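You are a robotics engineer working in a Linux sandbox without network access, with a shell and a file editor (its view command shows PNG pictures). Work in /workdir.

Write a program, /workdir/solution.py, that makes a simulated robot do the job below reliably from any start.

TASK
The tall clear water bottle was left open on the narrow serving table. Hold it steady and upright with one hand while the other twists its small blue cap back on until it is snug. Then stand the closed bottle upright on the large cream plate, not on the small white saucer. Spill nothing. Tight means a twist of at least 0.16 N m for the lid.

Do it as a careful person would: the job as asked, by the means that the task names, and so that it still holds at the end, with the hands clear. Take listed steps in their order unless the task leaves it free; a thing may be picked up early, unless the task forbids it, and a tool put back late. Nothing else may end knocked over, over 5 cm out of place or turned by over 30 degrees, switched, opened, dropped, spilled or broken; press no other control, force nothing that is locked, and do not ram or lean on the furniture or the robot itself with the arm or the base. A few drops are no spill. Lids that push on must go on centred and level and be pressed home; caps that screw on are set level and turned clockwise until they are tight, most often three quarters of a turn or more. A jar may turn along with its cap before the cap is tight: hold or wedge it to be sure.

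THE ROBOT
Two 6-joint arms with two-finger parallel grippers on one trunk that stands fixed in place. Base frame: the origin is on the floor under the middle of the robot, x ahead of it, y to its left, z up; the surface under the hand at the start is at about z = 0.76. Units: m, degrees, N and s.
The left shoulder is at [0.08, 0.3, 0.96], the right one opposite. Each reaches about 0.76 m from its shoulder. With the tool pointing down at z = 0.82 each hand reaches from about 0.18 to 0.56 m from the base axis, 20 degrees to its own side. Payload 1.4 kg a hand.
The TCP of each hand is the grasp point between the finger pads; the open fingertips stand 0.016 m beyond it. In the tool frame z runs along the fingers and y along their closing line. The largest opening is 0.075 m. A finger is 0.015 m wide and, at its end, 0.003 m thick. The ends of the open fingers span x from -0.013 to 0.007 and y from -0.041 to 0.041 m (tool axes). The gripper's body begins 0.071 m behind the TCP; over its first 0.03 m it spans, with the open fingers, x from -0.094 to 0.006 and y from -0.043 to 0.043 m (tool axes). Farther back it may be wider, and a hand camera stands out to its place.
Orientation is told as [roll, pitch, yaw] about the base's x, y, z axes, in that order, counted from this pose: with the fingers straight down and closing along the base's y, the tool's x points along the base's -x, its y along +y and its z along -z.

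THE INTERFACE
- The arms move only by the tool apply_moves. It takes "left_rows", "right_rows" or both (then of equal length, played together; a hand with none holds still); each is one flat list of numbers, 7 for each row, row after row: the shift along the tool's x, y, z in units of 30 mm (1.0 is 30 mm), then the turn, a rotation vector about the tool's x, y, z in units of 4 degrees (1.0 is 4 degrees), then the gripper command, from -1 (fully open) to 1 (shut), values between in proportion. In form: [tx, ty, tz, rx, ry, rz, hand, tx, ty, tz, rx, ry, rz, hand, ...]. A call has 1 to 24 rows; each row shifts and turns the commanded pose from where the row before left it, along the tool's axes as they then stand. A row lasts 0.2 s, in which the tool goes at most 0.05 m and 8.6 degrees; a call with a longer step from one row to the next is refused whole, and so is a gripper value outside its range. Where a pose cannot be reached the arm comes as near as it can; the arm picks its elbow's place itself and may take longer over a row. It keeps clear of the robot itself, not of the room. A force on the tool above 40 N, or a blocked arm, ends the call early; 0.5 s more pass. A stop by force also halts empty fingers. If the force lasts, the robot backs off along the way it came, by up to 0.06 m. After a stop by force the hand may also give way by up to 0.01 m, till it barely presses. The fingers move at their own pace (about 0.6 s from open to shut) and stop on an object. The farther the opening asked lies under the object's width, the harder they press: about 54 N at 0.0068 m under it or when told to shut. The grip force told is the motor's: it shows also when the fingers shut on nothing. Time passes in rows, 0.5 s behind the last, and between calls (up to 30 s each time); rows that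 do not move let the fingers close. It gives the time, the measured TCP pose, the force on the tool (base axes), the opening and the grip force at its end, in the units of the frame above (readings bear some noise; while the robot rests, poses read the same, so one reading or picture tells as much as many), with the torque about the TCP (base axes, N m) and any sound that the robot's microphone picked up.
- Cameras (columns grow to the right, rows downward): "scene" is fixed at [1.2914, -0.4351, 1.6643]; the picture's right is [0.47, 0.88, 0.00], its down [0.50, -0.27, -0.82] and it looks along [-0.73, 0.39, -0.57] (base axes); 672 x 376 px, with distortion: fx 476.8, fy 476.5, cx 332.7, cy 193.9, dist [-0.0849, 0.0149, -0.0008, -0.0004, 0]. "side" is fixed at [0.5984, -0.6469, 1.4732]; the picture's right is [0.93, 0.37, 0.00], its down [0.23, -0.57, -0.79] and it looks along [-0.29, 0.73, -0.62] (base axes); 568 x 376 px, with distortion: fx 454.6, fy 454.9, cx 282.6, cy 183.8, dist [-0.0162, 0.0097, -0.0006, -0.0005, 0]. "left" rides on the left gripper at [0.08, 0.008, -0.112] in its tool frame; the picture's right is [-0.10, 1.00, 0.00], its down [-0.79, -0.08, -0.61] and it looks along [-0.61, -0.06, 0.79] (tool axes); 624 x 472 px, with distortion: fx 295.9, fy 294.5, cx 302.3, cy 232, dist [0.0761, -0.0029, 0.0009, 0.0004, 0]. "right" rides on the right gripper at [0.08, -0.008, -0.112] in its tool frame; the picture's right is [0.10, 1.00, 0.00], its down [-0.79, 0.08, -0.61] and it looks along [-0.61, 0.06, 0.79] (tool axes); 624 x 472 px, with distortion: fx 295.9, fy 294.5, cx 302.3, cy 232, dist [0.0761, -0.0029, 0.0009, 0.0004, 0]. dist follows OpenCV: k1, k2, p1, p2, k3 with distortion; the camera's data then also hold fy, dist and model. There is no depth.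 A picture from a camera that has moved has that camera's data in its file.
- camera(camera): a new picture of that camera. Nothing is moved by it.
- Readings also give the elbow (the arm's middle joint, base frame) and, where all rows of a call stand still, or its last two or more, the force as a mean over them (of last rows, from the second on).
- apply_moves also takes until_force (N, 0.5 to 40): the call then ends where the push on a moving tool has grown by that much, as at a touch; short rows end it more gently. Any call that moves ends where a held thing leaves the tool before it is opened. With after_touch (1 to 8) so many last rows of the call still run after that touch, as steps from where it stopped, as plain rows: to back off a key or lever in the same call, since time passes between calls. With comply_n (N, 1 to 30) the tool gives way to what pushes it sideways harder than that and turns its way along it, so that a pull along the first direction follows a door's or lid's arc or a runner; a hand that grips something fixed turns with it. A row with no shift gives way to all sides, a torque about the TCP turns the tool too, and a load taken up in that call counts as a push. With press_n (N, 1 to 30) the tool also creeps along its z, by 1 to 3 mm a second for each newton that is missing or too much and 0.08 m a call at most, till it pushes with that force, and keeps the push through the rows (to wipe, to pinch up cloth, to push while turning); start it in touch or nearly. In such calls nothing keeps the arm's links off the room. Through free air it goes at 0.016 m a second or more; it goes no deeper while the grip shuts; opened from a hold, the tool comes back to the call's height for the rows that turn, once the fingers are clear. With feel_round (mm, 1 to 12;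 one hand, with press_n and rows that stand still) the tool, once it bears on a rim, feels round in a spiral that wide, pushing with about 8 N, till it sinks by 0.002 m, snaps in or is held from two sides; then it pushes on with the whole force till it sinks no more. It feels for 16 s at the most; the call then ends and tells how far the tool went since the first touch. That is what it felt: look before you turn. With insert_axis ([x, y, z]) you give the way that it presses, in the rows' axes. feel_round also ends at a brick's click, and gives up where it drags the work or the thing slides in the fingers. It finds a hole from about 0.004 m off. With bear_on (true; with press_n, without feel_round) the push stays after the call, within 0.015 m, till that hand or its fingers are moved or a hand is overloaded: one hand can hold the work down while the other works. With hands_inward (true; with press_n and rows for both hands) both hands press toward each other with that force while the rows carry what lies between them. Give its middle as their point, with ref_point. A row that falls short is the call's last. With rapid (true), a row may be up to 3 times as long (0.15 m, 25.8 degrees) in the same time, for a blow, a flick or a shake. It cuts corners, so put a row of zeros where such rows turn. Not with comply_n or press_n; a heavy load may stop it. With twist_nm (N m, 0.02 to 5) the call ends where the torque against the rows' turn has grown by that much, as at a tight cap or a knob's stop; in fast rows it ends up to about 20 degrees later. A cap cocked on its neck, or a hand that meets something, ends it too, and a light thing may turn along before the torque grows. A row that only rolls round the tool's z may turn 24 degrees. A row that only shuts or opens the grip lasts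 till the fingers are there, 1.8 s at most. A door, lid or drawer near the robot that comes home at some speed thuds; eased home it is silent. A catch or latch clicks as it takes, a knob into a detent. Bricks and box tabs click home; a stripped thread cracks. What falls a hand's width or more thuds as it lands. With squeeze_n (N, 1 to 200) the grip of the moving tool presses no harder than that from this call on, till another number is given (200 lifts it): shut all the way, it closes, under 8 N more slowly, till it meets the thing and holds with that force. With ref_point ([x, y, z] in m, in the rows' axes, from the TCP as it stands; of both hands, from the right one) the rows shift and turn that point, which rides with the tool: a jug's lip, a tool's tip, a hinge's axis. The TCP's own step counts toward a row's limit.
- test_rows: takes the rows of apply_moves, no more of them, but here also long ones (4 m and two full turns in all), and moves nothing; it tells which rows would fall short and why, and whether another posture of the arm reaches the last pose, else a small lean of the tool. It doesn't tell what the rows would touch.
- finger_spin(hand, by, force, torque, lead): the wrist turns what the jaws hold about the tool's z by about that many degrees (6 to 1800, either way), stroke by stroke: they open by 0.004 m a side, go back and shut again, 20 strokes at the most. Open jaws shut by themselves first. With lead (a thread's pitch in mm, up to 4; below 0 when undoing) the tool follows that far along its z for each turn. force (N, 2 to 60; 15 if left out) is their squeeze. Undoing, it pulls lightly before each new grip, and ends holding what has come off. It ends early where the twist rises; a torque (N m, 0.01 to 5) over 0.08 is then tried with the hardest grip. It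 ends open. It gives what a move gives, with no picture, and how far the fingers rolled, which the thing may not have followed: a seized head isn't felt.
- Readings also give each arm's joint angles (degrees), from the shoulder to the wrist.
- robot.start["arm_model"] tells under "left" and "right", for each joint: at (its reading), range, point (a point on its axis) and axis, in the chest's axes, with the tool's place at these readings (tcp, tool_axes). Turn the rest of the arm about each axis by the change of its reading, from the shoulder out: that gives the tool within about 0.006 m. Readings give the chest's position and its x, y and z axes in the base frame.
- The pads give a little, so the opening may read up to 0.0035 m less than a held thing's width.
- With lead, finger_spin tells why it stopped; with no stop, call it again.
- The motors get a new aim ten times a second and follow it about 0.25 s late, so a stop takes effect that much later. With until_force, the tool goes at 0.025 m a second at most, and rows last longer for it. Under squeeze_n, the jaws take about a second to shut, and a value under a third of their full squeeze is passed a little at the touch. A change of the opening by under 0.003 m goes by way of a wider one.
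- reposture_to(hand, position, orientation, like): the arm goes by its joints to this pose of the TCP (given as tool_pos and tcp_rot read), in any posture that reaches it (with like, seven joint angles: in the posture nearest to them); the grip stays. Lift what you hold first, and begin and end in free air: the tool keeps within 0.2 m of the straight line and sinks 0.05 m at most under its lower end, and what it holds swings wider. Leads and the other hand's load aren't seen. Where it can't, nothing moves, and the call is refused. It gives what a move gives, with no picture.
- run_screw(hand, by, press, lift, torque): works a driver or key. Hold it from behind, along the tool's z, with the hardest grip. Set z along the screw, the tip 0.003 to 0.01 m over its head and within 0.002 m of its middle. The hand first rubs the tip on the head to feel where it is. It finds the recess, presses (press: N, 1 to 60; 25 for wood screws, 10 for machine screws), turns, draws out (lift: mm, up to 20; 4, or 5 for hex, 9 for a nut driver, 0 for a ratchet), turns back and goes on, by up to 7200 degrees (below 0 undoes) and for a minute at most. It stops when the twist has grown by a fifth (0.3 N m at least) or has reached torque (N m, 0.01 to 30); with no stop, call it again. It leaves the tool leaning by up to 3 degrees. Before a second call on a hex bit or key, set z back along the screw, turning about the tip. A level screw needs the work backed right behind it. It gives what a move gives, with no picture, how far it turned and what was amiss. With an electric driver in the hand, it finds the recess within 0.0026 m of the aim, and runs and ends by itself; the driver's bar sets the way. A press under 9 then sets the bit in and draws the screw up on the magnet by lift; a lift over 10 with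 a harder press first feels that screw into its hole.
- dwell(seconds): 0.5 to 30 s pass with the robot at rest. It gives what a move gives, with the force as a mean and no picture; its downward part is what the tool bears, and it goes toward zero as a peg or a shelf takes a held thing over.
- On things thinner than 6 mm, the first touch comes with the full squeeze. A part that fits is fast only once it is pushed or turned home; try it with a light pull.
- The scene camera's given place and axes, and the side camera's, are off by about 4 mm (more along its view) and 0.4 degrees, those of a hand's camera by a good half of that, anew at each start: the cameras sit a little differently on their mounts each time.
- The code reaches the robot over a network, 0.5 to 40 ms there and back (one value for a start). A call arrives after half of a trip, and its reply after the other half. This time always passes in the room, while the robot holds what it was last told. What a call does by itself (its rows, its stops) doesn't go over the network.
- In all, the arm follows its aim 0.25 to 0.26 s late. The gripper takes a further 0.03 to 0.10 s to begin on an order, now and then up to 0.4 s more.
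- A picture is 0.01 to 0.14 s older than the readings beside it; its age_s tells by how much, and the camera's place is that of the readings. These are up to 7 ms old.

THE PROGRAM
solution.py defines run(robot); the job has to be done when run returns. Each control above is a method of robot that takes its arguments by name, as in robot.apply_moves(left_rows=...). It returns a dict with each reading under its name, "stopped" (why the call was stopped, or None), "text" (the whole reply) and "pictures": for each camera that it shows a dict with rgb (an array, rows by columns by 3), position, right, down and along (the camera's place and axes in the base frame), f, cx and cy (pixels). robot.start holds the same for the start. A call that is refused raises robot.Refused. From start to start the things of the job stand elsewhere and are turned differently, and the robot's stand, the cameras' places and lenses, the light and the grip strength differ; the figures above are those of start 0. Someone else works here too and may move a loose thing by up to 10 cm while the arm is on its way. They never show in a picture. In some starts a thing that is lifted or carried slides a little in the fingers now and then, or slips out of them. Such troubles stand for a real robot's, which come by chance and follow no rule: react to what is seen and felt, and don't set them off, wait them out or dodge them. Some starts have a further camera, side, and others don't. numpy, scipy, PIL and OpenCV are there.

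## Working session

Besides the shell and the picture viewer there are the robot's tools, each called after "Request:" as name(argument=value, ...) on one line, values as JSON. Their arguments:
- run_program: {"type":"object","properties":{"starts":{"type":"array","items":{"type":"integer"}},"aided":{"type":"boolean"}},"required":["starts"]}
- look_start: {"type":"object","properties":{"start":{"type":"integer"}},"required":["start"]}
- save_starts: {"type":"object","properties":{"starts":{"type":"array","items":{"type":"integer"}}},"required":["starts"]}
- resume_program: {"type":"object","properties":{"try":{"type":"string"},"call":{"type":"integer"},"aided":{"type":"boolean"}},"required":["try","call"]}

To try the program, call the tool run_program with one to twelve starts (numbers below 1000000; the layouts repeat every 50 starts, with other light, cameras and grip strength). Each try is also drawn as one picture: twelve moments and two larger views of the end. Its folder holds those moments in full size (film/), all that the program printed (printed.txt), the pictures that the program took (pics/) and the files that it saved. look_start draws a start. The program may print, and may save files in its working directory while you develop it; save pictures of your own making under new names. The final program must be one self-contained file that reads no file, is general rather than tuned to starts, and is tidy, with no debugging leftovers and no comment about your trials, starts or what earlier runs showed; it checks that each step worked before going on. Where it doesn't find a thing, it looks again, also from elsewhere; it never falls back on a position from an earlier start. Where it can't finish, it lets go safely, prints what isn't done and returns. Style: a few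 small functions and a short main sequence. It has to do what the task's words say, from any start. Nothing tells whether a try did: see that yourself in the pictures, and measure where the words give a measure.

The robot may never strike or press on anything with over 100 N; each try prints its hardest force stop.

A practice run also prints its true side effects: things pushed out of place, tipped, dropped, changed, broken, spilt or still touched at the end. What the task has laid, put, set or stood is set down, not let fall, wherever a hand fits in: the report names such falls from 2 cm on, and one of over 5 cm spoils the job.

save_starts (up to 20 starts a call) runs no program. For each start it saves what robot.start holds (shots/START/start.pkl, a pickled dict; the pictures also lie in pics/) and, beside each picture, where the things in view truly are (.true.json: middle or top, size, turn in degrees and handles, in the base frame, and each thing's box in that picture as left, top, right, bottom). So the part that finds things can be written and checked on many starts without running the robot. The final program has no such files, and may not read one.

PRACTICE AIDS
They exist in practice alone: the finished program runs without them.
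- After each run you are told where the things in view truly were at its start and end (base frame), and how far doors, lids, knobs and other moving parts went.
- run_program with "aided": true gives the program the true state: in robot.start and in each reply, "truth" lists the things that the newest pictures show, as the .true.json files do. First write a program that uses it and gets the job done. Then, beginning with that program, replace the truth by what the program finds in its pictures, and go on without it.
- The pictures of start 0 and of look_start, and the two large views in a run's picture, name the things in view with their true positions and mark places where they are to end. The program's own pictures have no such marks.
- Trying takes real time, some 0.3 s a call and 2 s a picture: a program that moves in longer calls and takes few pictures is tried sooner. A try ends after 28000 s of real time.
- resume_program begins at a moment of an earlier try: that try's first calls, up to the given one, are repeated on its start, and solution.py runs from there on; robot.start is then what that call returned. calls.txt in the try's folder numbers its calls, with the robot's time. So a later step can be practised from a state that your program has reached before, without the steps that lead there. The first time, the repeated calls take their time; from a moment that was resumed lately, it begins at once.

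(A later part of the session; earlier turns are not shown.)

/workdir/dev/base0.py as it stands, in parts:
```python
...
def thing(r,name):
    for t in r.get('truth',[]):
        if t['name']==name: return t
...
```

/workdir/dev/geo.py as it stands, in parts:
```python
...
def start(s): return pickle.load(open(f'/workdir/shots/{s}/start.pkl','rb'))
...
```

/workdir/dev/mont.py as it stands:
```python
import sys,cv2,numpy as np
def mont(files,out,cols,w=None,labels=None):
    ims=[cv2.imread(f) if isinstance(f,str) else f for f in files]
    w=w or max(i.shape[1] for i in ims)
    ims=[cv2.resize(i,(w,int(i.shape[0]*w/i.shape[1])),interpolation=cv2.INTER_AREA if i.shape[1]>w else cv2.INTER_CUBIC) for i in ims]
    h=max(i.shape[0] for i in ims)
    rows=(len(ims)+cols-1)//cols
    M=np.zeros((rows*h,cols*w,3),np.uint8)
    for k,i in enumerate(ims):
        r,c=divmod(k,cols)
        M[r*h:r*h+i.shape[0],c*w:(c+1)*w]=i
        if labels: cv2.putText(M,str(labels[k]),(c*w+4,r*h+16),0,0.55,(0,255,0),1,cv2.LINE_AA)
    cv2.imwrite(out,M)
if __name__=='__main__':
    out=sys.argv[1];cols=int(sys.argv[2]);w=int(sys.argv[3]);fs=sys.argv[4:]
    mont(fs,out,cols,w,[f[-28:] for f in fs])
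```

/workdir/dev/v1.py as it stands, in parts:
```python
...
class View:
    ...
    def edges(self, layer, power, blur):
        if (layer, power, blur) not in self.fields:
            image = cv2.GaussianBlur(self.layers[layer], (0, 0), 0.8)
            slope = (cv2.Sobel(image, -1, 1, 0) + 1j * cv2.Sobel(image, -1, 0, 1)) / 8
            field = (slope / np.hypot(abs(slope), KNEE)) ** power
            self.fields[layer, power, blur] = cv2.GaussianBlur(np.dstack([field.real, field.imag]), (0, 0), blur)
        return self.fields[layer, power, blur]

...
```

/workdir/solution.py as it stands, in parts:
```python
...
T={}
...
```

View /workdir/dev/o.png

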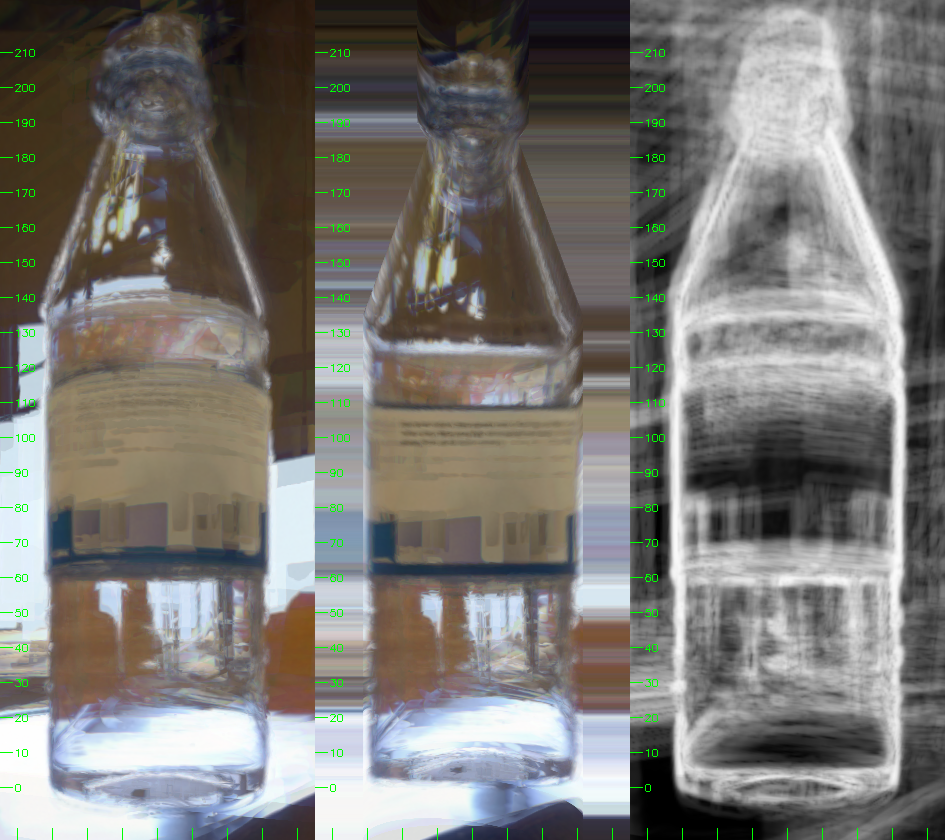

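```bash
cd /workdir; cat > dev/p0_head.py <<'E'
"""Screw the cap onto the open water bottle, then stand the bottle on the large plate."""
import cv2
import numpy as np
from scipy import ndimage
from scipy.optimize import least_squares
from scipy.spatial.transform import Rotation

UP = np.array([0.0, 0.0, 1.0])
TOOL_DOWN = np.diag([-1.0, 1.0, -1.0])
TABLE = 0.76
JOINT_STIFFNESS = np.array([80, 80, 80, 10, 10, 10])


class Trouble(Exception):
    """A step that did not work."""


# ---------------------------------------------------------------- geometry

def unit(v):
    return v / (np.linalg.norm(v, axis=-1, keepdims=True) + 1e-12)


def turn(degrees):
    return Rotation.from_rotvec(np.radians(degrees)).as_matrix()


def angles(matrix):
    return np.degrees(Rotation.from_matrix(matrix).as_rotvec())


def facing(yaw, pitch):
    """Tool axes with the fingers heading along yaw and pointing pitch degrees below level."""
    return turn(yaw * UP) @ turn([0, pitch - 90, 0]) @ TOOL_DOWN


def heading(yaw):
    return turn(yaw * UP)[:, 0]


def at_height(p, z):
    return np.array([p[0], p[1], z])


def apart(a, b):
    return float(np.hypot(a[0] - b[0], a[1] - b[1]))

E
cat > dev/p1_arm.py <<'E'

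# ---------------------------------------------------------------- moving

class Arm:
    """One arm: keeps track of its commanded pose and commands only what its joints can reach."""

    def __init__(self, robot, name):
        self.robot, self.name, self.grip, self.load = robot, name, -1.0, 0.0
        model, chest = robot.start["arm_model"][name], np.array(robot.start["chest position"])
        joints = [i for i, axis in enumerate(model["axis"]) if any(axis)]
        self.zero, limits, points, axes = (np.array(model[key], float)[joints] for key in ("at", "range", "point", "axis"))
        self.limits = np.array([limits[:, 0] + [3, 3, 20, 3, 3, 3], limits[:, 1] - 3])
        self.points, self.axes = points + chest, unit(axes)
        self.tcp_zero = model["tcp"] + chest
        self.rot_zero = Rotation.from_matrix(np.transpose(model["tool_axes"])).as_matrix()
        self.base = at_height(self.points[0], 0)
        self.read(robot.start)
        self.aim, self.aim_rot = self.goal, self.goal_rot = self.pos, self.rot

    def read(self, reply):
        self.pos = np.array(reply[self.name + "_tool_pos"])
        self.rot = Rotation.from_euler("xyz", reply[self.name + "_tcp_rot"], degrees=True).as_matrix() @ TOOL_DOWN
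        self.gap = reply[self.name + "_finger_gap"]
        self.force, self.moment = np.array(reply[self.name + "_wrist_force"]), np.array(reply[self.name + "_moment"])

    def bearing(self, p):
        return float(np.degrees(np.arctan2(p[1] - self.base[1], p[0] - self.base[0])))

    def polar(self, radius, yaw, z):
        return self.base + radius * heading(yaw) + z * UP

    def chain(self, joints):
        """Tool position, tool axes and Jacobian at these joint angles."""
        rot, shift, points, axes = np.eye(3), np.zeros(3), [], []
        for point, axis, step in zip(self.points, self.axes, turn(self.axes * (joints - self.zero)[:, None])):
            points.append(rot @ point + shift)
            axes.append(rot @ axis)
            rot, shift = rot @ step, shift + rot @ (point - step @ point)
        tcp = rot @ self.tcp_zero + shift
        return tcp, rot @ self.rot_zero, np.c_[np.cross(axes, tcp - np.array(points)), axes].T

    def posture(self, pos, rot):
        """The joint angles that come nearest to a pose, and by how much (m) they miss it."""
        weights = np.array([1, 1, 1, 0.3, 0.3, 0.3])

        def miss(joints):
            reached, reached_rot, _ = self.chain(joints)
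            return weights * np.r_[reached - pos, np.radians(angles(reached_rot @ rot.T))]

        swing = self.zero[0] + self.axes[0, 2] * (self.bearing(pos) - self.bearing(self.tcp_zero))
        fit = least_squares(miss, np.clip([swing, 35, 105, 0, 90, 0], *self.limits), bounds=self.limits, max_nfev=30,
                            jac=lambda joints: np.radians(weights[:, None] * self.chain(joints)[2]), gtol=1e-10)
        return fit.x, np.linalg.norm(fit.fun)

    def reaches(self, pos, rot, spare=4):
        joints, miss = self.posture(pos, rot)
        return miss < 0.001 and np.abs(self.limits - joints).min() > spare

    def play(self, poses, **options):
        """Command a list of poses, one a row. False if the robot stopped early."""
        for first in range(0, len(poses), 24):
            rows = []
            for pos, rot in poses[first:first + 24]:
                pos, rot, _ = self.chain(self.posture(pos, rot)[0])
                rows += [*(self.aim_rot.T @ (pos - self.aim) / 0.03), *(angles(self.aim_rot.T @ rot) / 4), self.grip]
                self.aim, self.aim_rot = pos, rot
            reply = self.robot.apply_moves(**{self.name + "_rows": [float(v) for v in rows]}, **options)
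            self.read(reply)
            if reply["stopped"] or "out of reach" in reply["text"]:
                self.aim, self.aim_rot = self.pos, self.rot
                return False
        return True

    def glide(self, pos, rot, speed=0.15, **options):
        """Ease the commanded pose to a new one, swinging round the arm's base."""
        begin, end = (np.array([apart(p, self.base), self.bearing(p), p[2]]) for p in (self.aim, pos))
        swing = end[1] - begin[1]
        twist = angles(self.aim_rot.T @ turn(-swing * UP) @ rot)
        length = np.linalg.norm((end - begin) * [1, np.radians(max(begin[0], end[0])), 1])
        count = int(1 + 1.5 * max(length / speed / 0.2, (np.linalg.norm(twist) + abs(swing)) / 8))
        t = np.arange(1, count + 1) / count
        return self.play([(self.polar(*(begin + s * (end - begin))), turn(s * swing * UP) @ self.aim_rot @ turn(s * twist))
                          for s in t * t * (3 - 2 * t)], **options)

    def move(self, pos, rot=None, **options):
        """Go to a pose, aiming high by as much as the load will bend the joints."""
        self.goal, self.goal_rot = pos, self.goal_rot if rot is None else rot
        jacobian = self.chain(self.posture(pos, self.goal_rot)[0])[2]
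        sag = jacobian @ (jacobian[2] * self.load / JOINT_STIFFNESS)
        return self.glide(pos + sag[:3], turn(np.degrees(sag[3:])) @ self.goal_rot, **options)

    def reach(self, pos, rot=None, **options):
        """Go to a pose in free air and work off what friction has left of the way."""
        self.move(pos, rot, **options)
        for _ in range(3):
            shift, twist = pos - self.pos, angles(self.goal_rot @ self.rot.T)
            if np.linalg.norm(shift) < 0.0012 and np.linalg.norm(twist) < 0.7:
                break
            self.glide(self.aim + 0.8 * shift, turn(0.7 * twist) @ self.aim_rot)

    def fingers(self, grip, **options):
        self.grip = grip
        self.play([(self.aim, self.aim_rot)], **options)

    def look(self):
        return View(self.robot.camera(camera=self.name)["pictures"][self.name])

E
cat > dev/dbg.py <<'E'


# ======== development wrapper (not part of the final program)
import pickle, sys, traceback
def fmt(v,n=3): return np.array2string(np.asarray(v,float),precision=n,suppress_small=True,floatmode='fixed',separator=',',max_line_width=200).replace(' ','')
SPY=None
class Spy:
    def __init__(s,robot):
        s.robot=robot; s.start=robot.start; s.Refused=robot.Refused; s.log=[]; s.T={}; s.last=robot.start; s.n=0; s.calls=[]
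        s.take(robot.start)
    def take(s,r):
        for t in r.get('truth') or []: s.T[t['name']]=t
    def who(s):
        f=sys._getframe(2);n=[]
        while f and len(n)<8:
            n.append(f.f_code.co_name);f=f.f_back
        return [x for x in n if x not in('look','play','glide','move','reach','fingers','call','<listcomp>','<genexpr>','<lambda>','fixed_views')][0]
    def __getattr__(s,name):
        def call(*a,**k):
            r=getattr(s.robot,name)(*a,**k); s.take(r); s.n+=1; who=s.who()
            if name=='camera':
                r2=dict(r);r2['reply']={x:y for x,y in s.last.items() if x not in('pictures','arm_model')};r2['T']=dict(s.T);r2['n']=s.n
                s.log.append((who,k['camera'],r2))
            else:
                s.last=r; s.calls.append((s.n,who,name,k,{x:y for x,y in r.items() if x not in('pictures','text')}))
                t=[l for l in r['text'].split('\n') if not l.startswith(('left','right','chest','time'))]
                if t or r['stopped']: print('  TEXT',s.n,who,r['time'],r['stopped'],t)
            return r
        return call
    def tr(s):
        return ' '.join(f"{k}{fmt(s.T[n]['centre'])}t{s.T[n].get('tilt')}"+(f"y{s.T[n].get('yaw')}" if k=='C' else '') for k,n in(('B','water bottle'),('C','lid')) if n in s.T)
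def note(*a):
    print(f"[{SPY.n} p{len(SPY.log)-1} {SPY.last['time']:.0f}s]",*[fmt(x) if isinstance(x,np.ndarray) else (round(float(x),3) if isinstance(x,(float,np.floating)) else x) for x in a])
def truth(name): return np.array(SPY.T[{'b':'water bottle','c':'lid','p':'side plate'}[name]]['centre'])
real_run=run
def run(robot):
    global SPY
    SPY=Spy(robot)
    try: real_run(SPY)
    except Exception: traceback.print_exc(file=sys.stdout)
    finally:
        pickle.dump(SPY.log,open('log.pkl','wb')); pickle.dump((SPY.calls,{k:v for k,v in robot.start.items() if k!='pictures'}),open('calls.pkl','wb'))
E
cat > dev/e5.py <<'E'
def run(robot):
    R=Arm(robot,'right');L=Arm(robot,'left')
    for A in(R,L):
        A.move(at_height(A.pos,1.03),facing(A.bearing(A.pos),65));A.move(A.polar(.25,0,1.08),facing(0,70))
    for A,views in((R,((45,62),(10,70),(-25,72))),(L,((-45,60),(-5,72),(45,75)))):
        for yaw,pitch in views:
            A.move(A.polar(.25,yaw,1.08),facing(yaw,pitch));robot.camera(camera=A.name)
    for c in('scene','side'):
        if c in robot.start['pictures']: robot.camera(camera=c)
E
cat dev/p0_head.py dev/p1_arm.py dev/e5.py dev/dbg.py > solution.py
python - <<'E'
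import sys,time; sys.path.insert(0,'dev')
exec(open('dev/p0_head.py').read()+open('dev/p1_arm.py').read())
import geo
class Rb: pass
rb=Rb(); rb.start=geo.start(0)
R=Arm(rb,'right')
t=time.time()
for y,p in ((45,62),(10,70),(-25,72),(45,75),(0,80)):
    q,m=R.posture(R.polar(.25,y,1.08),facing(y,p));print(q.round(1),m)
print(R.posture(R.polar(.62,0,1.05),facing(0,50)))
print(R.posture(R.pos,R.rot),R.zero,time.time()-t)
for z in (1.08,1.12,1.16,1.2):
  print(z,[(r,max([p for p in range(40,92,2) if R.reaches(R.polar(r,0,z),facing(0,p),1)]+[0])) for r in (.15,.2,.25,.3,.35)])
E
```

```text
[ 45.  -16.6  97.   71.6  90.   -0. ] 7.100861004486671e-16
[10.  -9.2 89.5 79.7 90.  -0. ] 5.48255302969795e-16
[-25.   -7.4  87.7  81.7  90.   -0. ] 9.872680620707153e-14
[45.  -4.6 84.9 84.7 90.  -0. ] 2.369039832518182e-09
[-0.  -2.5 85.8 85.  90.  -0. ] 0.01525379128954627
(array([-3.64711410e-03,  5.37148469e+01,  2.20000000e+01,  5.94477610e+01,
        8.99955112e+01,  3.38880476e-04]), np.float64(0.04012176600526296))
(array([-0.29882511, 26.81183171, 93.19602478, 59.79250722, 89.59543332,
       -0.29531315]), np.float64(3.207207386910727e-14)) [-0.3  26.83 93.24 59.73 89.56 -0.29] 0.06151890754699707
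1.08 [(0.15, 64), (0.2, 70), (0.25, 74), (0.3, 74), (0.35, 72)]
1.12 [(0.15, 54), (0.2, 60), (0.25, 64), (0.3, 64), (0.35, 64)]
1.16 [(0.15, 46), (0.2, 52), (0.25, 56), (0.3, 56), (0.35, 56)]
1.2 [(0.15, 0), (0.2, 44), (0.25, 48), (0.3, 48), (0.35, 48)]
```

Request:
run_program(starts=[50,51,52,53,54,55,56,57,58,59,60,61], aided=true)

```text
start 50: the program ran to its end; ended at 24 s after 18 calls; force stops 0; side effects: none; picture: runs/009_start50/film.png
truly, at the start (base frame, m): water bottle middle [0.449, -0.039, 0.866], turned -11.0 degrees; side plate middle [0.448, 0.275, 0.77], turned -150.0 degrees; lid middle [0.48, -0.221, 0.766], turned -90.0 degrees; cloth napkin middle [0.823, -0.251, 0.768]
truly, at the end (base frame, m): water bottle middle [0.449, -0.039, 0.866], turned -11.0 degrees; side plate middle [0.448, 0.275, 0.77], turned -150.0 degrees; lid middle [0.48, -0.221, 0.766], turned -90.0 degrees

start 51: the program ran to its end; ended at 24 s after 18 calls; force stops 0; side effects: none; picture: runs/009_start51/film.png
truly, at the start (base frame, m): water bottle middle [0.442, -0.275, 0.866], turned 6.0 degrees; side plate middle [0.414, 0.141, 0.77], turned 5.0 degrees; lid middle [0.438, -0.34, 0.766], turned -90.0 degrees
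truly, at the end (base frame, m): water bottle middle [0.442, -0.275, 0.866], turned 6.0 degrees; side plate middle [0.414, 0.141, 0.77], turned 5.0 degrees; lid middle [0.438, -0.34, 0.766], turned -90.0 degrees

start 52: the program ran to its end; ended at 23 s after 18 calls; force stops 0; side effects: none; picture: runs/009_start52/film.png
truly, at the start (base frame, m): water bottle middle [0.504, -0.282, 0.866], turned 118.0 degrees; side plate middle [0.582, 0.335, 0.77], turned 47.0 degrees; lid middle [0.63, -0.293, 0.766], turned -90.0 degrees
truly, at the end (base frame, m): water bottle middle [0.504, -0.282, 0.866], turned 118.0 degrees; side plate middle [0.582, 0.335, 0.77], turned 47.0 degrees

start 53: the program ran to its end; ended at 28 s after 18 calls; force stops 0; side effects: none; picture: runs/009_start53/film.png
truly, at the start (base frame, m): water bottle middle [0.526, -0.334, 0.866], turned -32.0 degrees; side plate middle [0.442, 0.163, 0.77], turned 81.0 degrees; lid middle [0.48, -0.46, 0.766], turned -90.0 degrees
truly, at the end (base frame, m): water bottle middle [0.526, -0.334, 0.866], turned -32.0 degrees; side plate middle [0.442, 0.163, 0.77], turned 81.0 degrees; lid middle [0.48, -0.46, 0.766], turned -90.0 degrees

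start 54: the program ran to its end; ended at 24 s after 18 calls; force stops 0; side effects: none; picture: runs/009_start54/film.png
truly, at the start (base frame, m): water bottle middle [0.545, -0.158, 0.866], turned -19.0 degrees; side plate middle [0.447, 0.268, 0.77], turned -80.0 degrees; lid middle [0.53, -0.246, 0.766], turned -90.0 degrees
truly, at the end (base frame, m): water bottle middle [0.545, -0.158, 0.866], turned -19.0 degrees; side plate middle [0.447, 0.268, 0.77], turned -80.0 degrees; lid middle [0.53, -0.246, 0.766], turned -90.0 degrees

start 55: the program ran to its end; ended at 24 s after 18 calls; force stops 0; side effects: none; picture: runs/009_start55/film.png
truly, at the start (base frame, m): water bottle middle [0.349, -0.174, 0.866], turned -25.0 degrees; side plate middle [0.471, 0.247, 0.77], turned -7.0 degrees; lid middle [0.409, -0.29, 0.766], turned -90.0 degrees
truly, at the end (base frame, m): water bottle middle [0.349, -0.174, 0.866], turned -25.0 degrees; side plate middle [0.471, 0.247, 0.77], turned -7.0 degrees; lid middle [0.409, -0.29, 0.766], turned -90.0 degrees

start 56: the program ran to its end; ended at 23 s after 18 calls; force stops 0; side effects: none; picture: runs/009_start56/film.png
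truly, at the start (base frame, m): water bottle middle [0.504, -0.232, 0.866], turned -104.0 degrees; side plate middle [0.603, 0.249, 0.77], turned 142.0 degrees; lid middle [0.63, -0.267, 0.766], turned -90.0 degrees
truly, at the end (base frame, m): water bottle middle [0.504, -0.232, 0.866], turned -104.0 degrees; side plate middle [0.603, 0.249, 0.77], turned 142.0 degrees

start 57: the program ran to its end; ended at 23 s after 18 calls; force stops 0; side effects: none; picture: runs/009_start57/film.png
truly, at the start (base frame, m): water bottle middle [0.351, -0.138, 0.866], turned -115.0 degrees; side plate middle [0.511, 0.396, 0.77], turned 1.0 degrees; lid middle [0.48, -0.284, 0.766], turned -90.0 degrees; cloth napkin middle [0.823, -0.251, 0.768]
truly, at the end (base frame, m): water bottle middle [0.351, -0.138, 0.866], turned -115.0 degrees; side plate middle [0.511, 0.396, 0.77], turned 1.0 degrees; lid middle [0.48, -0.284, 0.766], turned -90.0 degrees

start 58: the program ran to its end; ended at 24 s after 18 calls; force stops 0; side effects: none; picture: runs/009_start58/film.png
truly, at the start (base frame, m): water bottle middle [0.487, -0.011, 0.866], turned 119.0 degrees; side plate middle [0.412, 0.409, 0.77], turned -75.0 degrees; lid middle [0.48, -0.195, 0.766], turned -90.0 degrees; cloth napkin middle [0.823, -0.251, 0.768]
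truly, at the end (base frame, m): water bottle middle [0.487, -0.011, 0.866], turned 119.0 degrees; side plate middle [0.412, 0.409, 0.77], turned -75.0 degrees; lid middle [0.48, -0.195, 0.766], turned -90.0 degrees

start 59: the program ran to its end; ended at 24 s after 18 calls; force stops 0; side effects: none; picture: runs/009_start59/film.png
truly, at the start (base frame, m): water bottle middle [0.435, -0.035, 0.866], turned -164.0 degrees; side plate middle [0.533, 0.281, 0.77], turned 113.0 degrees; lid middle [0.53, -0.243, 0.766], turned -90.0 degrees
truly, at the end (base frame, m): water bottle middle [0.435, -0.035, 0.866], turned -164.0 degrees; side plate middle [0.533, 0.281, 0.77], turned 113.0 degrees; lid middle [0.53, -0.243, 0.766], turned -90.0 degrees

start 60: the program ran to its end; ended at 24 s after 18 calls; force stops 0; side effects: none; picture: runs/009_start60/film.png
truly, at the start (base frame, m): water bottle middle [0.425, -0.112, 0.866], turned 140.0 degrees; side plate middle [0.531, 0.149, 0.77], turned -124.0 degrees; lid middle [0.52, -0.34, 0.766], turned -90.0 degrees; cloth napkin middle [0.823, -0.251, 0.768]
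truly, at the end (base frame, m): water bottle middle [0.425, -0.112, 0.866], turned 140.0 degrees; side plate middle [0.531, 0.149, 0.77], turned -124.0 degrees; lid middle [0.52, -0.34, 0.766], turned -90.0 degrees

start 61: the program ran to its end; ended at 28 s after 18 calls; force stops 0; side effects: none; picture: runs/009_start61/film.png
truly, at the start (base frame, m): water bottle middle [0.51, -0.323, 0.866], turned -159.0 degrees; side plate middle [0.524, 0.272, 0.77], turned 148.0 degrees; lid middle [0.601, -0.39, 0.766], turned -90.0 degrees
truly, at the end (base frame, m): water bottle middle [0.51, -0.323, 0.866], turned -159.0 degrees; side plate middle [0.524, 0.272, 0.77], turned 148.0 degrees; lid middle [0.601, -0.39, 0.766], turned -90.0 degrees
```

Request:
run_program(starts=[63,74,96,67,76,78,94,98], aided=true)

```text
start 63: the program ran to its end; ended at 24 s after 18 calls; force stops 0; side effects: none; picture: runs/010_start63/film.png
truly, at the start (base frame, m): water bottle middle [0.29, 0.161, 0.866], turned 62.0 degrees; side plate middle [0.041, 0.595, 0.77], turned -178.0 degrees; lid middle [0.52, 0.088, 0.766], turned -45.0 degrees; cloth napkin middle [0.724, 0.369, 0.768]; paper tissue middle [0.498, 0.655, 0.763]
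truly, at the end (base frame, m): water bottle middle [0.29, 0.161, 0.866], turned 62.0 degrees; side plate middle [0.041, 0.595, 0.77], turned -178.0 degrees

start 74: the program ran to its end; ended at 23 s after 18 calls; force stops 0; side effects: none; picture: runs/010_start74/film.png
truly, at the start (base frame, m): water bottle middle [0.575, 0.04, 0.866], turned 93.0 degrees; side plate middle [0.364, 0.363, 0.77], turned 55.0 degrees; cloth napkin middle [0.724, 0.369, 0.768]; lid middle [0.669, -0.061, 0.766], turned -45.0 degrees; paper tissue middle [0.498, 0.655, 0.763]
truly, at the end (base frame, m): water bottle middle [0.575, 0.04, 0.866], turned 93.0 degrees; side plate middle [0.364, 0.363, 0.77], turned 55.0 degrees; paper tissue middle [0.498, 0.655, 0.763]

start 96: the program ran to its end; ended at 24 s after 18 calls; force stops 0; side effects: none; picture: runs/010_start96/film.png
truly, at the start (base frame, m): water bottle middle [0.467, 0.014, 0.866], turned -110.0 degrees; side plate middle [0.124, 0.58, 0.77], turned -2.0 degrees; lid middle [0.617, 0.062, 0.766], turned -45.0 degrees; cloth napkin middle [0.759, 0.405, 0.768]; paper tissue middle [0.533, 0.69, 0.763]
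truly, at the end (base frame, m): water bottle middle [0.467, 0.014, 0.866], turned -110.0 degrees; side plate middle [0.124, 0.58, 0.77], turned -2.0 degrees

start 67: the program ran to its end; ended at 23 s after 18 calls; force stops 0; side effects: none; picture: runs/010_start67/film.png
truly, at the start (base frame, m): water bottle middle [0.486, -0.031, 0.866], turned 135.0 degrees; side plate middle [0.571, 0.304, 0.77], turned -169.0 degrees; lid middle [0.58, -0.201, 0.766], turned -90.0 degrees
truly, at the end (base frame, m): water bottle middle [0.486, -0.031, 0.866], turned 135.0 degrees; side plate middle [0.571, 0.304, 0.77], turned -169.0 degrees

start 76: the program ran to its end; ended at 28 s after 18 calls; force stops 0; side effects: none; picture: runs/010_start76/film.png
truly, at the start (base frame, m): water bottle middle [0.37, -0.515, 0.866], turned -73.0 degrees; side plate middle [0.495, 0.108, 0.77], turned 55.0 degrees; lid middle [0.48, -0.567, 0.766], turned -90.0 degrees
truly, at the end (base frame, m): water bottle middle [0.37, -0.515, 0.866], turned -73.0 degrees; side plate middle [0.495, 0.108, 0.77], turned 55.0 degrees; lid middle [0.48, -0.567, 0.766], turned -90.0 degrees

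start 78: the program ran to its end; ended at 27 s after 18 calls; force stops 0; side effects: none; picture: runs/010_start78/film.png
truly, at the start (base frame, m): water bottle middle [0.543, -0.504, 0.866], turned 117.0 degrees; side plate middle [0.457, 0.17, 0.77], turned -24.0 degrees; lid middle [0.48, -0.587, 0.766], turned -90.0 degrees
truly, at the end (base frame, m): water bottle middle [0.543, -0.504, 0.866], turned 117.0 degrees; side plate middle [0.457, 0.17, 0.77], turned -24.0 degrees; lid middle [0.48, -0.587, 0.766], turned -90.0 degrees

start 94: the program ran to its end; ended at 28 s after 18 calls; force stops 0; side effects: none; picture: runs/010_start94/film.png
truly, at the start (base frame, m): water bottle middle [0.345, -0.586, 0.866], turned -7.0 degrees; side plate middle [0.395, 0.091, 0.77], turned -115.0 degrees; lid middle [0.43, -0.539, 0.766], turned -90.0 degrees
truly, at the end (base frame, m): water bottle middle [0.345, -0.586, 0.866], turned -7.0 degrees; side plate middle [0.395, 0.091, 0.77], turned -115.0 degrees; lid middle [0.43, -0.539, 0.766], turned -90.0 degrees

start 98: the program ran to its end; ended at 28 s after 18 calls; force stops 0; side effects: none; picture: runs/010_start98/film.png
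truly, at the start (base frame, m): water bottle middle [0.529, -0.364, 0.866], turned -20.0 degrees; side plate middle [0.547, 0.19, 0.77], turned -74.0 degrees; lid middle [0.53, -0.56, 0.766], turned -90.0 degrees
truly, at the end (base frame, m): water bottle middle [0.529, -0.364, 0.866], turned -20.0 degrees; side plate middle [0.547, 0.19, 0.77], turned -74.0 degrees; lid middle [0.53, -0.56, 0.766], turned -90.0 degrees
```

```bash
cd /workdir; python - <<'E'
import sys,pickle,glob; sys.path.insert(0,'dev')
from mont import mont
ims=[];lab=[]
for run in ('009_start51','009_start52','009_start55','010_start63','010_start74'):
    for t,c,r in pickle.load(open(f'runs/{run}/log.pkl','rb'))[:6]:
        ims.append(r['pictures'][c]['rgb'][:340,:,::-1].copy());lab.append(run[9:]+c)
mont(ims,'dev/o.png',6,330,lab)
E
```

```text
(no output)
```

View /workdir/dev/o.png

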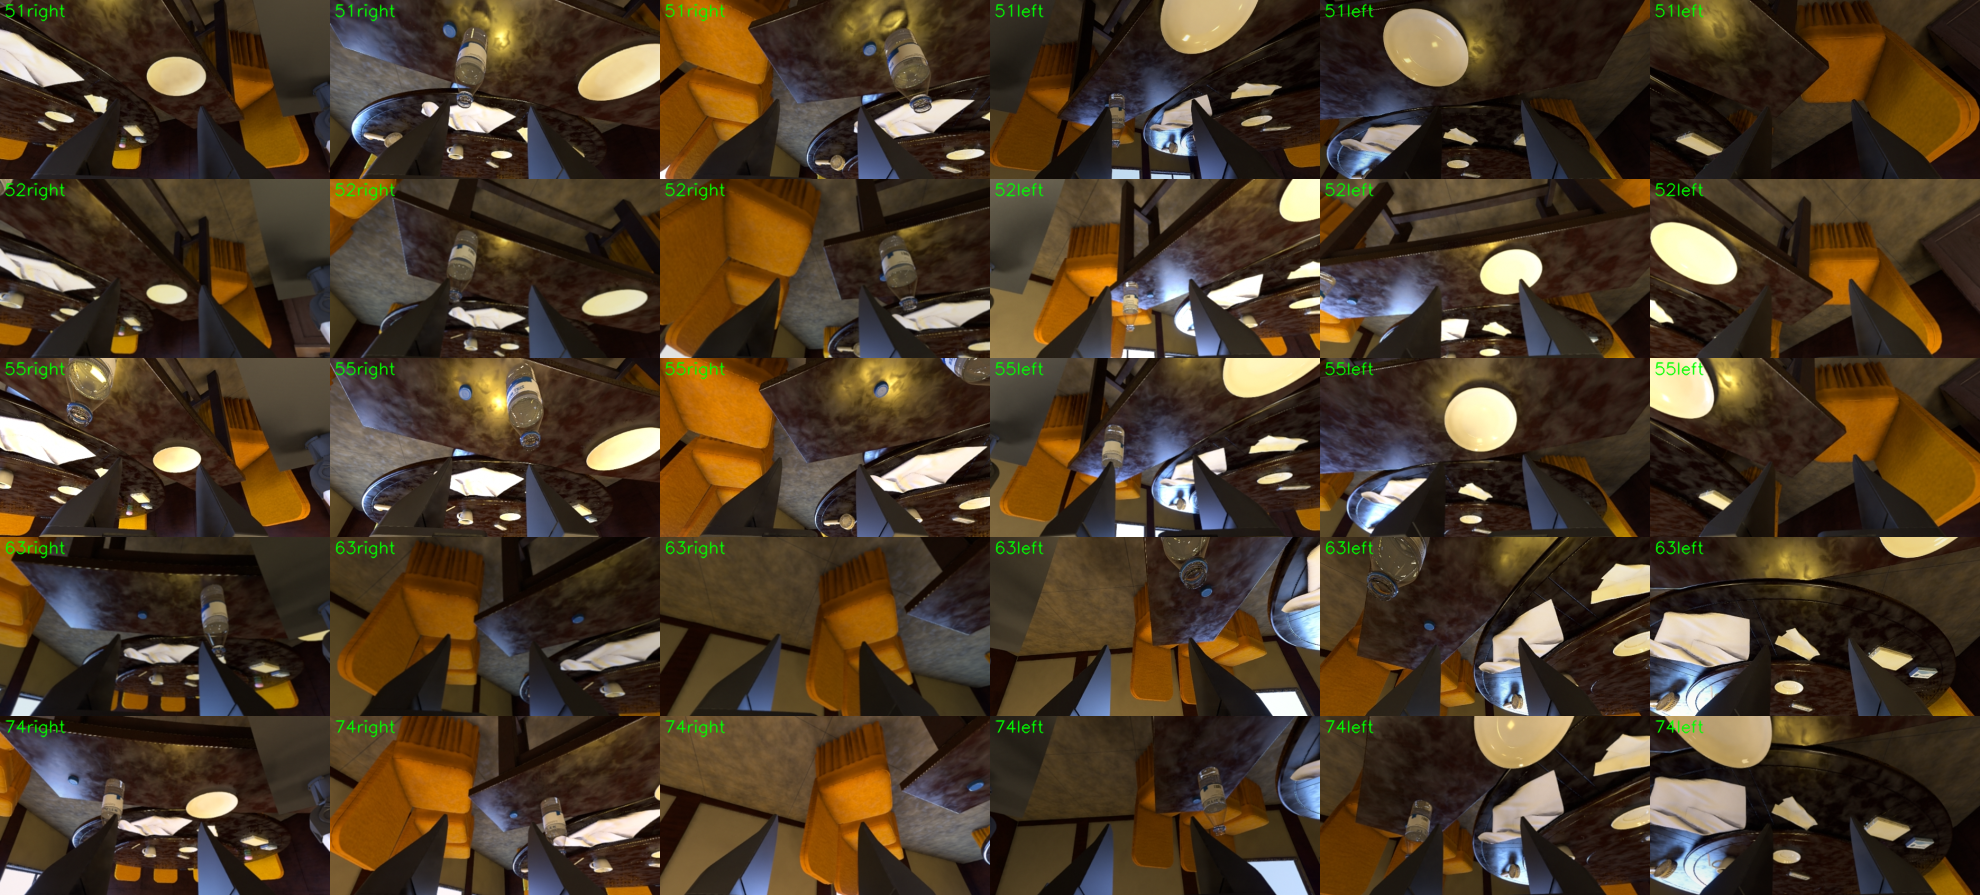

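```bash
cd /workdir; cat > dev/p2_see.py <<'E'

# ---------------------------------------------------------------- seeing
# A pose is (x, y, z, lean_x, lean_y): the foot of a round thing and the slant of its axis.
# Pixels and picture directions are complex numbers, column + 1j * row.

class View:
    """A picture, with the means to score how well outlines in the room lie on its edges."""

    def __init__(self, picture):
        self.picture = picture
        self.origin = np.array(picture["position"], float)
        self.axes = np.array([picture[key] for key in ("right", "down", "along")], float)
        colour = np.log(picture["rgb"].astype(np.float32) + 15)
        self.layers = {"light": colour.mean(2), "blue": colour[..., 2] - colour[..., 0]}
        self.fields = {}

    def project(self, points):
        lens = self.picture
        x, y, depth = np.moveaxis((points - self.origin) @ self.axes.T, -1, 0)
        ray = (x + 1j * y) / np.maximum(depth, 1e-3)
        square = np.minimum(abs(ray) ** 2, 2)
        ray *= 1 + square * (lens["dist"][0] + square * lens["dist"][1])
        return lens["f"] * ray.real + lens["cx"] + 1j * (lens["fy"] * ray.imag + lens["cy"])

    def table_poses(self):
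        """Upright poses on the table within the arms' range, about three pixels apart."""
        lens = self.picture
        rows, columns = np.mgrid[0:lens["rgb"].shape[0]:3, 0:lens["rgb"].shape[1]:3].reshape(2, -1)
        rays = np.c_[(columns - lens["cx"]) / lens["f"], (rows - lens["cy"]) / lens["fy"], np.ones(len(rows))] @ self.axes
        rays = rays[rays[:, 2] < -0.1]
        feet = self.origin + rays * (TABLE - self.origin[2]) / rays[:, 2:]
        feet = feet[(feet[:, 0] > -0.1) & (np.hypot(feet[:, 0], abs(feet[:, 1]) - 0.3) < 0.85)]
        return np.c_[feet, np.zeros((len(feet), 2))]

    def sample(self, image, pixels):
        return cv2.remap(image, pixels.real.astype(np.float32), pixels.imag.astype(np.float32), cv2.INTER_LINEAR)

    def value(self, points, layer):
        return self.sample(self.layers[layer], self.project(points))

    def match(self, curves, layer, blur, signed=True, faint=0.04):
        """-1..1 for each curve: how far the layer has an edge along it (if signed: rising to its left)."""
        power = 1 if signed else 2
        key = (layer, blur, power, faint)
        if key not in self.fields:
            image = cv2.GaussianBlur(self.layers[layer], (0, 0), 0.8)
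            slope = (cv2.Sobel(image, -1, 1, 0) + 1j * cv2.Sobel(image, -1, 0, 1)) / 8
            field = (slope / np.hypot(abs(slope), faint)) ** power
            self.fields[key] = cv2.GaussianBlur(np.dstack([field.real, field.imag]), (0, 0), blur)
        pixels = self.project(curves)
        step = np.diff(pixels)
        field = self.sample(self.fields[key], pixels[:, 1:] - step / 2)
        normal = unit_normal(step) ** power
        return (field[..., 0] * normal.real + field[..., 1] * normal.imag).mean(1)

    def lathe(self, poses, radius, height, angle):
        """Points on round things; angle 0 faces the camera and rising angles run anticlockwise."""
        foot, axis = poses[:, None, :3], axis_of(poses)[:, None]
        side = unit(np.cross(axis, self.origin - foot))
        radius, height, angle = (np.asarray(v, float)[..., None] for v in (radius, height, np.radians(angle)))
        return foot + height * axis + radius * (np.cos(angle) * np.cross(side, axis) + np.sin(angle) * side)

    def flanks(self, poses, low, high, count=6):
        """The two silhouette lines of a cone given by (radius, height) at both of its ends."""
        radius, height = np.linspace(low, high, count).T
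        away = self.origin - poses[:, None, :3]
        taper = (high[0] - low[0]) / (high[1] - low[1])
        cosine = (radius + taper * (away[..., 2] - height)) / np.hypot(away[..., 0], away[..., 1])
        angle = np.degrees(np.arccos(np.clip(cosine, -0.9, 0.9)))
        return self.lathe(poses, radius, height, angle), self.lathe(poses, radius, height, -angle)[:, ::-1]


def unit_normal(step):
    return -1j * step / (abs(step) + 1e-9)


def axis_of(pose):
    return unit(np.concatenate([pose[..., 3:5], np.ones_like(pose[..., :1])], -1))


NEAR_ARC = np.linspace(-65, 65, 8)
BODY = [((0.0304, 0.01), (0.0304, 0.058)), ((0.0315, 0.062), (0.0315, 0.13)), ((0.029, 0.14), (0.014, 0.18))]


def bottle_outline(view, poses, blur):
    return np.mean([view.match(line, "light", blur, signed=False) for cone in BODY for line in view.flanks(poses, *cone)], 0)


def bottle_from_afar(view, poses, blur):
    """The bottle's outline, with a pale label that has a blue lower border."""
    low, high = (view.lathe(poses, 0.0315, height, NEAR_ARC) for height in (0.0625, 0.1085))
    sides = sum(view.match(line, "light", blur) for line in view.flanks(poses, (0.0315, 0.07), (0.0315, 0.108), 4))
    label = sides - view.match(high, "light", blur) + view.match(view.lathe(poses, 0.0315, 0.059, NEAR_ARC), "blue", blur)
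    return 0.6 * bottle_outline(view, poses, blur) + 0.1 * label


def bottle_close(view, poses, blur):
    """The bottle's outline, with both edges of the blue borders of its label."""
    foot, band, line = (view.lathe(poses, 0.0315, height, NEAR_ARC) for height in (0.061, 0.064, 0.1075))
    label = view.match(foot, "blue", blur) + sum(
        sign * (view.match(arc, "light", blur) - view.match(arc, "blue", blur)) for sign, arc in ((1, band), (-1, line)))
    return 0.55 * bottle_outline(view, poses, blur) + 0.09 * label


def cap_lying(view, poses, blur):
    """A blue disc: the near half of its lower rim and the far half of its upper one."""
    angle = np.r_[np.linspace(-90, 90, 9), np.linspace(90, 270, 9), -90]
    outline = view.lathe(poses, CAP_RADIUS, np.r_[[0] * 9, [CAP_HEIGHT] * 9, 0], angle)
    inside = view.value(view.lathe(poses, 0.008, 0.008, np.arange(0, 360, 60)), "blue").mean(1)
    return view.match(outline, "blue", blur, faint=0.08) * np.clip(0.5 + inside, 0, 1)


def plate_lying(view, poses, blur):
    """A pale disc of the large plate's size."""
    return view.match(view.lathe(poses, 0.099, 0.02, np.linspace(0, 360, 33)), "light", blur, faint=0.08)


CAP_RADIUS, CAP_HEIGHT = 0.016, 0.013


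def fit(view, thing, guess, sideways, along, up=0.0, lean=0.0, count=2000):
    """The best pose of a thing within the given distances (m) and lean (degrees) of a guess, and its score."""
    ahead = unit((guess[:3] - view.origin) * [1, 1, 0])
    across, lean = np.cross(UP, ahead), np.radians(lean)
    spread = np.zeros((5, 5))
    spread[:3, :3], spread[3:, 3:] = [sideways * across, along * ahead, up * UP], lean * np.eye(2)
    random = np.random.default_rng(0)
    poses = guess + random.uniform(-1, 1, (4 * count, 5)) @ spread
    for stage, blur in enumerate((3, 2, 2, 1, 1, 1, 0.5, 0.5, 0.5)):
        scores = thing(view, poses, blur)
        best = poses[np.argsort(-scores)[:max(count // 40 >> stage, 4)]]
        shape = np.r_[0.12 * 0.6 ** stage * spread, (best - best.mean(0)) / np.sqrt(4 * len(best))]
        poses = np.r_[best, random.permutation(np.resize(best, (count, 5))) + random.normal(size=(count, len(shape))) @ shape]
    return best[0], float(scores.max())


def sightings(view, thing, most=3):
    """The likeliest places of a thing on the table in one view, as (pose, score)."""
    poses, found = view.table_poses(), []
    scores = thing(view, poses, 2) if len(poses) else []
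    while len(poses) and len(found) < most:
        peak = poses[np.argmax(scores)]
        size = np.linalg.norm(peak[:3] - view.origin)
        found.append(fit(view, thing, peak, 0.01 * size, 0.04 * size, 0.03 * size, 3, count=200))
        others = np.linalg.norm(poses - peak, axis=1) > 0.05
        poses, scores = poses[others], scores[others]
    return found

E
cat > dev/lib.py <<'E'
import sys,pickle,glob,time; sys.path.insert(0,'/workdir/dev')
for f in ('p0_head','p1_arm','p2_see'): exec(compile(open(f'/workdir/dev/{f}.py').read(),f,'exec'))
from mont import mont
import geo
def fmt(v,n=3): return np.array2string(np.asarray(v,float),precision=n,suppress_small=True,floatmode='fixed',separator=',',max_line_width=200).replace(' ','')
class Rec(View):
    def match(s,c,*a,**k):
        s.curves.append(c); return View.match(s,c,*a,**k)
def curves(view,thing,pose):
    r=Rec(view.picture); r.curves=[]; thing(r,pose[None],1); return r.curves
def draw(view,items,box=None,S=2,gamma=.65,rad=1.5):
    im=cv2.resize(view.picture['rgb'][:,:,::-1].copy(),None,fx=S,fy=S,interpolation=cv2.INTER_CUBIC)
    im=(255*(im/255)**gamma).astype(np.uint8)
    for cs,col in items:
      for c in cs:
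        for z in view.project(c).ravel():
            if abs(z)<5000: cv2.circle(im,(int(((z.real+.5)*S-.5)*16),int(((z.imag+.5)*S-.5)*16)),int(rad*16),col,-1,cv2.LINE_AA,4)
    if box is not None:
        P=300*S;im=cv2.copyMakeBorder(im,P,P,P,P,0);b=[int(np.clip(x,-290,900))*S+P for x in box];im=im[b[1]:b[3],b[0]:b[2]]
    return im
def around(view,p,w,h=None):
    z=view.project(np.array(p)[None,:3])[0];h=h or w;return (z.real-w,z.imag-h,z.real+w,z.imag+h)
def log(run): return pickle.load(open(glob.glob(f'/workdir/runs/{run}')[0]+'/log.pkl','rb'))
def runs(pat): return sorted((r.split('/')[-1] for r in glob.glob(f'/workdir/runs/{pat}')),key=lambda r:(r[:3],int(r.split('start')[1])))
NAME={'b':'water bottle','c':'lid','p':'side plate'}
E
cat > dev/t3.py <<'E'
from lib import *
from multiprocessing import Pool
TH={'b':bottle_from_afar,'c':cap_lying,'p':plate_lying}
def job(run):
    s=int(run.split('start')[1]);T=geo.truth(s%50);out=[]
    for i,(t,c,r) in enumerate(log(run)):
        v=View(r['pictures'][c])
        for k in sys.argv[1]:
            g=at_height(T[NAME[k]]['centre'],TABLE)
            for p,sc in sightings(v,TH[k]): out.append((k,run,i,c,p,sc,p[:3]-g))
    return out
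if __name__=='__main__':
    t=time.time();cv2.setNumThreads(1)
    O=sum(Pool(2).map(job,runs('009*')+runs('010*')),[]);print(time.time()-t)
    pickle.dump(O,open('/workdir/dev/sight.pkl','wb'))
    for k in sys.argv[1]:
        print('==',k)
        for run in runs('009*')+runs('010*'):
            o=[x for x in O if x[0]==k and x[1]==run]
            tr=[max([x[5] for x in o if x[2]==i and np.hypot(*x[6][:2])<.08]+[0]) for i in range(8)]
            fa=sorted([(x[5],x[2]) for x in o if np.hypot(*x[6][:2])>=.08])[::-1][:3]
            print(run[9:],' '.join(f'{int(x*100):2d}' for x in tr),'| false',' '.join(f'{int(x*100)}@{i}' for x,i in fa))
E
cd dev; OMP_NUM_THREADS=1 OPENBLAS_NUM_THREADS=1 python t3.py bcp
```

```text
142.1081235408783
== b
50 91 91  0  0 62  0 61 83 | false 52@3 52@3 51@3
51  0 81 84 48  0  0 56  0 | false 54@7 52@7 49@5
52  0 83 82  0  0  0 63 59 | false 55@6 51@7 49@4
53  0 77 71  0  0  0  0 75 | false 64@6 64@6 64@6
54 89 86 61  0 59  0 58  0 | false 63@7 63@7 63@7
55  0 76  0 71  0  0 49 60 | false 56@7 55@7 49@0
56  0 72 85  0  0  0 70 62 | false 60@6 57@6 51@0
57  0 89  0 70  0  0  0 63 | false 54@6 53@7 52@3
58 91 91  0  0 43  0 69 76 | false 52@5 44@5 43@5
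59 91 91  0 43 69  0  0 60 | false 66@6 66@6 65@6
60 87 90 38  0  0  0 64 66 | false 52@3 51@3 49@3
61  0 82 79  0  0  0  0 77 | false 48@5 47@1 47@1
63 91  0  0  0  0  0 65 77 | false 59@3 58@3 52@2
67 86 87  0  0  0  0 90 78 | false 52@0 50@0 50@7
74 68 77  0 61 71  0 74 65 | false 58@7 57@7 53@6
76  0  0 77 56  0  0 86  0 | false 64@7 64@7 63@7
78  0  0 61  0  0  0  0 63 | false 65@6 64@6 64@6
94  0  0 73 75  0  0 68 64 | false 54@6 49@0 47@0
96 72 80  0 67 84  0  0 64 | false 64@6 63@6 56@2
98  0 81 76  0  0  0 75 36 | false 64@6 49@5 47@0
== c
50 54 87 94 84 85  0 94 95 | false 72@1 65@2 63@4
51  0 96 92  0  0  0 69  0 | false 72@7 72@1 60@2
52  0  0 72  0 65  0 94 65 | false 62@6 61@3 61@7
53  0 73 95  0  0  0 77 93 | false 79@0 77@2 59@3
54 47 96 96 78 84  0 95 94 | false 66@3 60@7 56@1
55  0 90 65  0  0  0 95 93 | false 60@1 57@3 57@2
56  0 90 96 68 71  0 90 94 | false 61@3 54@3 51@6
57  0 95 85  0 60  0 91 95 | false 72@1 60@2 60@3
58  0 83 96 84 87  0 95 59 | false 70@6 58@1 57@4
59 50 96 96 84  0  0 93 77 | false 69@4 59@2 48@1
60  0 96 96 75  0  0 93 93 | false 77@7 67@1 66@6
61  0 93 95 48 62  0 82 95 | false 53@6 47@4 47@7
63 94 95  0 91 95  0  0 96 | false 80@0 60@0 45@7
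67 96 96 96  0  0  0 95 92 | false 67@1 67@3 59@3
74 68 85 93 82  0  0  0 93 | false 71@0 68@6 52@1
76  0  0  0  0  0  0 94 89 | false 71@1 62@6 60@6
78  0 32 84  0  0  0 94 94 | false 69@1 68@0 64@2
94  0 61 92 47  0  0 94 95 | false 65@1 62@2 57@3
96 44 93  0 85 57  0 62 94 | false 57@6 51@4 48@6
98  0 79 85  0  0  0 89 96 | false 57@7 57@6 52@4
== p
50 90 70  0  0 97 54 97 97 | false 63@4 53@3 51@2
51 98 76  0 61 97  0 97  0 | false 53@7 53@7 51@1
52 97 95  0  0 91 97 89 94 | false 48@3 45@7 44@3
53  0 69  0 65 96  0 64 96 | false 55@1 51@6 51@6
54 72  0  0  0 97 46 97 97 | false 65@1 59@2 59@0
55 97 82  0  0 97 42 96 97 | false 55@2 51@1 51@4
56 98 98  0  0 98 52 65 81 | false 64@3 54@6 46@4
57 92  0  0  0 98 98 97 94 | false 67@1 62@0 57@6
58 86  0  0  0 73 95 97 93 | false 61@1 53@0 52@3
59 98 98  0  0 75 69 97 95 | false 56@6 53@1 52@6
60 97 98  0 76 96  0 97 98 | false 68@4 60@2 59@1
61 70 98  0  0 98 57 98 97 | false 63@3 55@6 54@2
63  0  0  0  0  0  0 97 97 | false 68@0 65@6 65@1
67 98 98  0  0 98 58 97 98 | false 69@3 63@3 54@3
74  0  0  0  0 55 52  0 81 | false 67@0 64@6 63@1
76 85 88  0  0 96  0 98 97 | false 70@3 60@1 55@2
78  0 51  0  0 97  0 97 98 | false 59@0 57@2 57@1
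94 98 89  0 66 85  0 98 97 | false 57@4 52@5 50@4
96  0  0  0  0  0  0 77 95 | false 68@0 56@0 48@5
98 98 98  0 73 92  0 97 57 | false 61@2 58@1 48@1
```

```bash
cd /workdir/dev; cat > t4.py <<'E'
from lib import *
TH={'b':bottle_from_afar,'c':cap_lying,'p':plate_lying}
O=pickle.load(open('sight.pkl','rb'))
ims=[];lab=[]
def add(x,w):
    t,c,r=log(x[1])[x[2]];v=View(r['pictures'][c])
    ims.append(draw(v,[(curves(v,TH[x[0]],x[4]),(0,255,0))],around(v,x[4][:3]+(.1*UP if x[0]=='b' else 0),w),S=2,rad=.8));lab.append(f'{x[1][9:]} {x[2]} {x[5]:.2f}')
for k,w in (('b',70),('c',30)):
    seen=set()
    for x in sorted([x for x in O if x[0]==k and np.hypot(*x[6][:2])>=.08],key=lambda x:-x[5]):
        if (x[1],x[2]) not in seen and len(seen)<10: seen.add((x[1],x[2]));add(x,w)
for k,w,L in (('b',110,[(78,2),(78,7),(78,6),(51,3),(53,2),(94,2),(55,1),(76,2),(60,2),(57,3)]),('c',40,[(76,2),(76,1),(55,2),(50,0),(54,0),(78,1),(53,1),(51,6),(51,7),(94,1)])):
    for s,i in L:
        add((k,runs(f'0[01][09]_start{s}')[0],i,0,np.r_[at_height(geo.truth(s%50)[NAME[k]]['centre'],TABLE),0,0],0),w)
mont(ims,'o.png',10,190,lab)
for k,th in (('b',.68),('c',.8),('p',.8)):
  for nm,f in (('hand',lambda x:x[2]<6),('fixed',lambda x:x[2]>=6)):
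    e=np.array([x[6] for x in O if x[0]==k and f(x) and x[5]>th and np.hypot(*x[6][:2])<.08])*1000
    print(k,nm,len(e),'mean',fmt(e.mean(0),0),'xy med/90/max',fmt(np.percentile(np.hypot(e[:,0],e[:,1]),[50,90,100]),0),'z sd',round(e[:,2].std()))
E
python t4.py
```

```text
b hand 41 mean [-10.,-3.,6.] xy med/90/max [19.,37.,56.] z sd 11
b fixed 16 mean [5.,13.,28.] xy med/90/max [26.,52.,58.] z sd 22
c hand 42 mean [-4.,-8.,-3.] xy med/90/max [23.,48.,74.] z sd 13
c fixed 31 mean [9.,1.,18.] xy med/90/max [16.,52.,64.] z sd 26
p hand 44 mean [-0.,-2.,7.] xy med/90/max [15.,33.,62.] z sd 11
p fixed 34 mean [3.,0.,9.] xy med/90/max [8.,14.,20.] z sd 7
```

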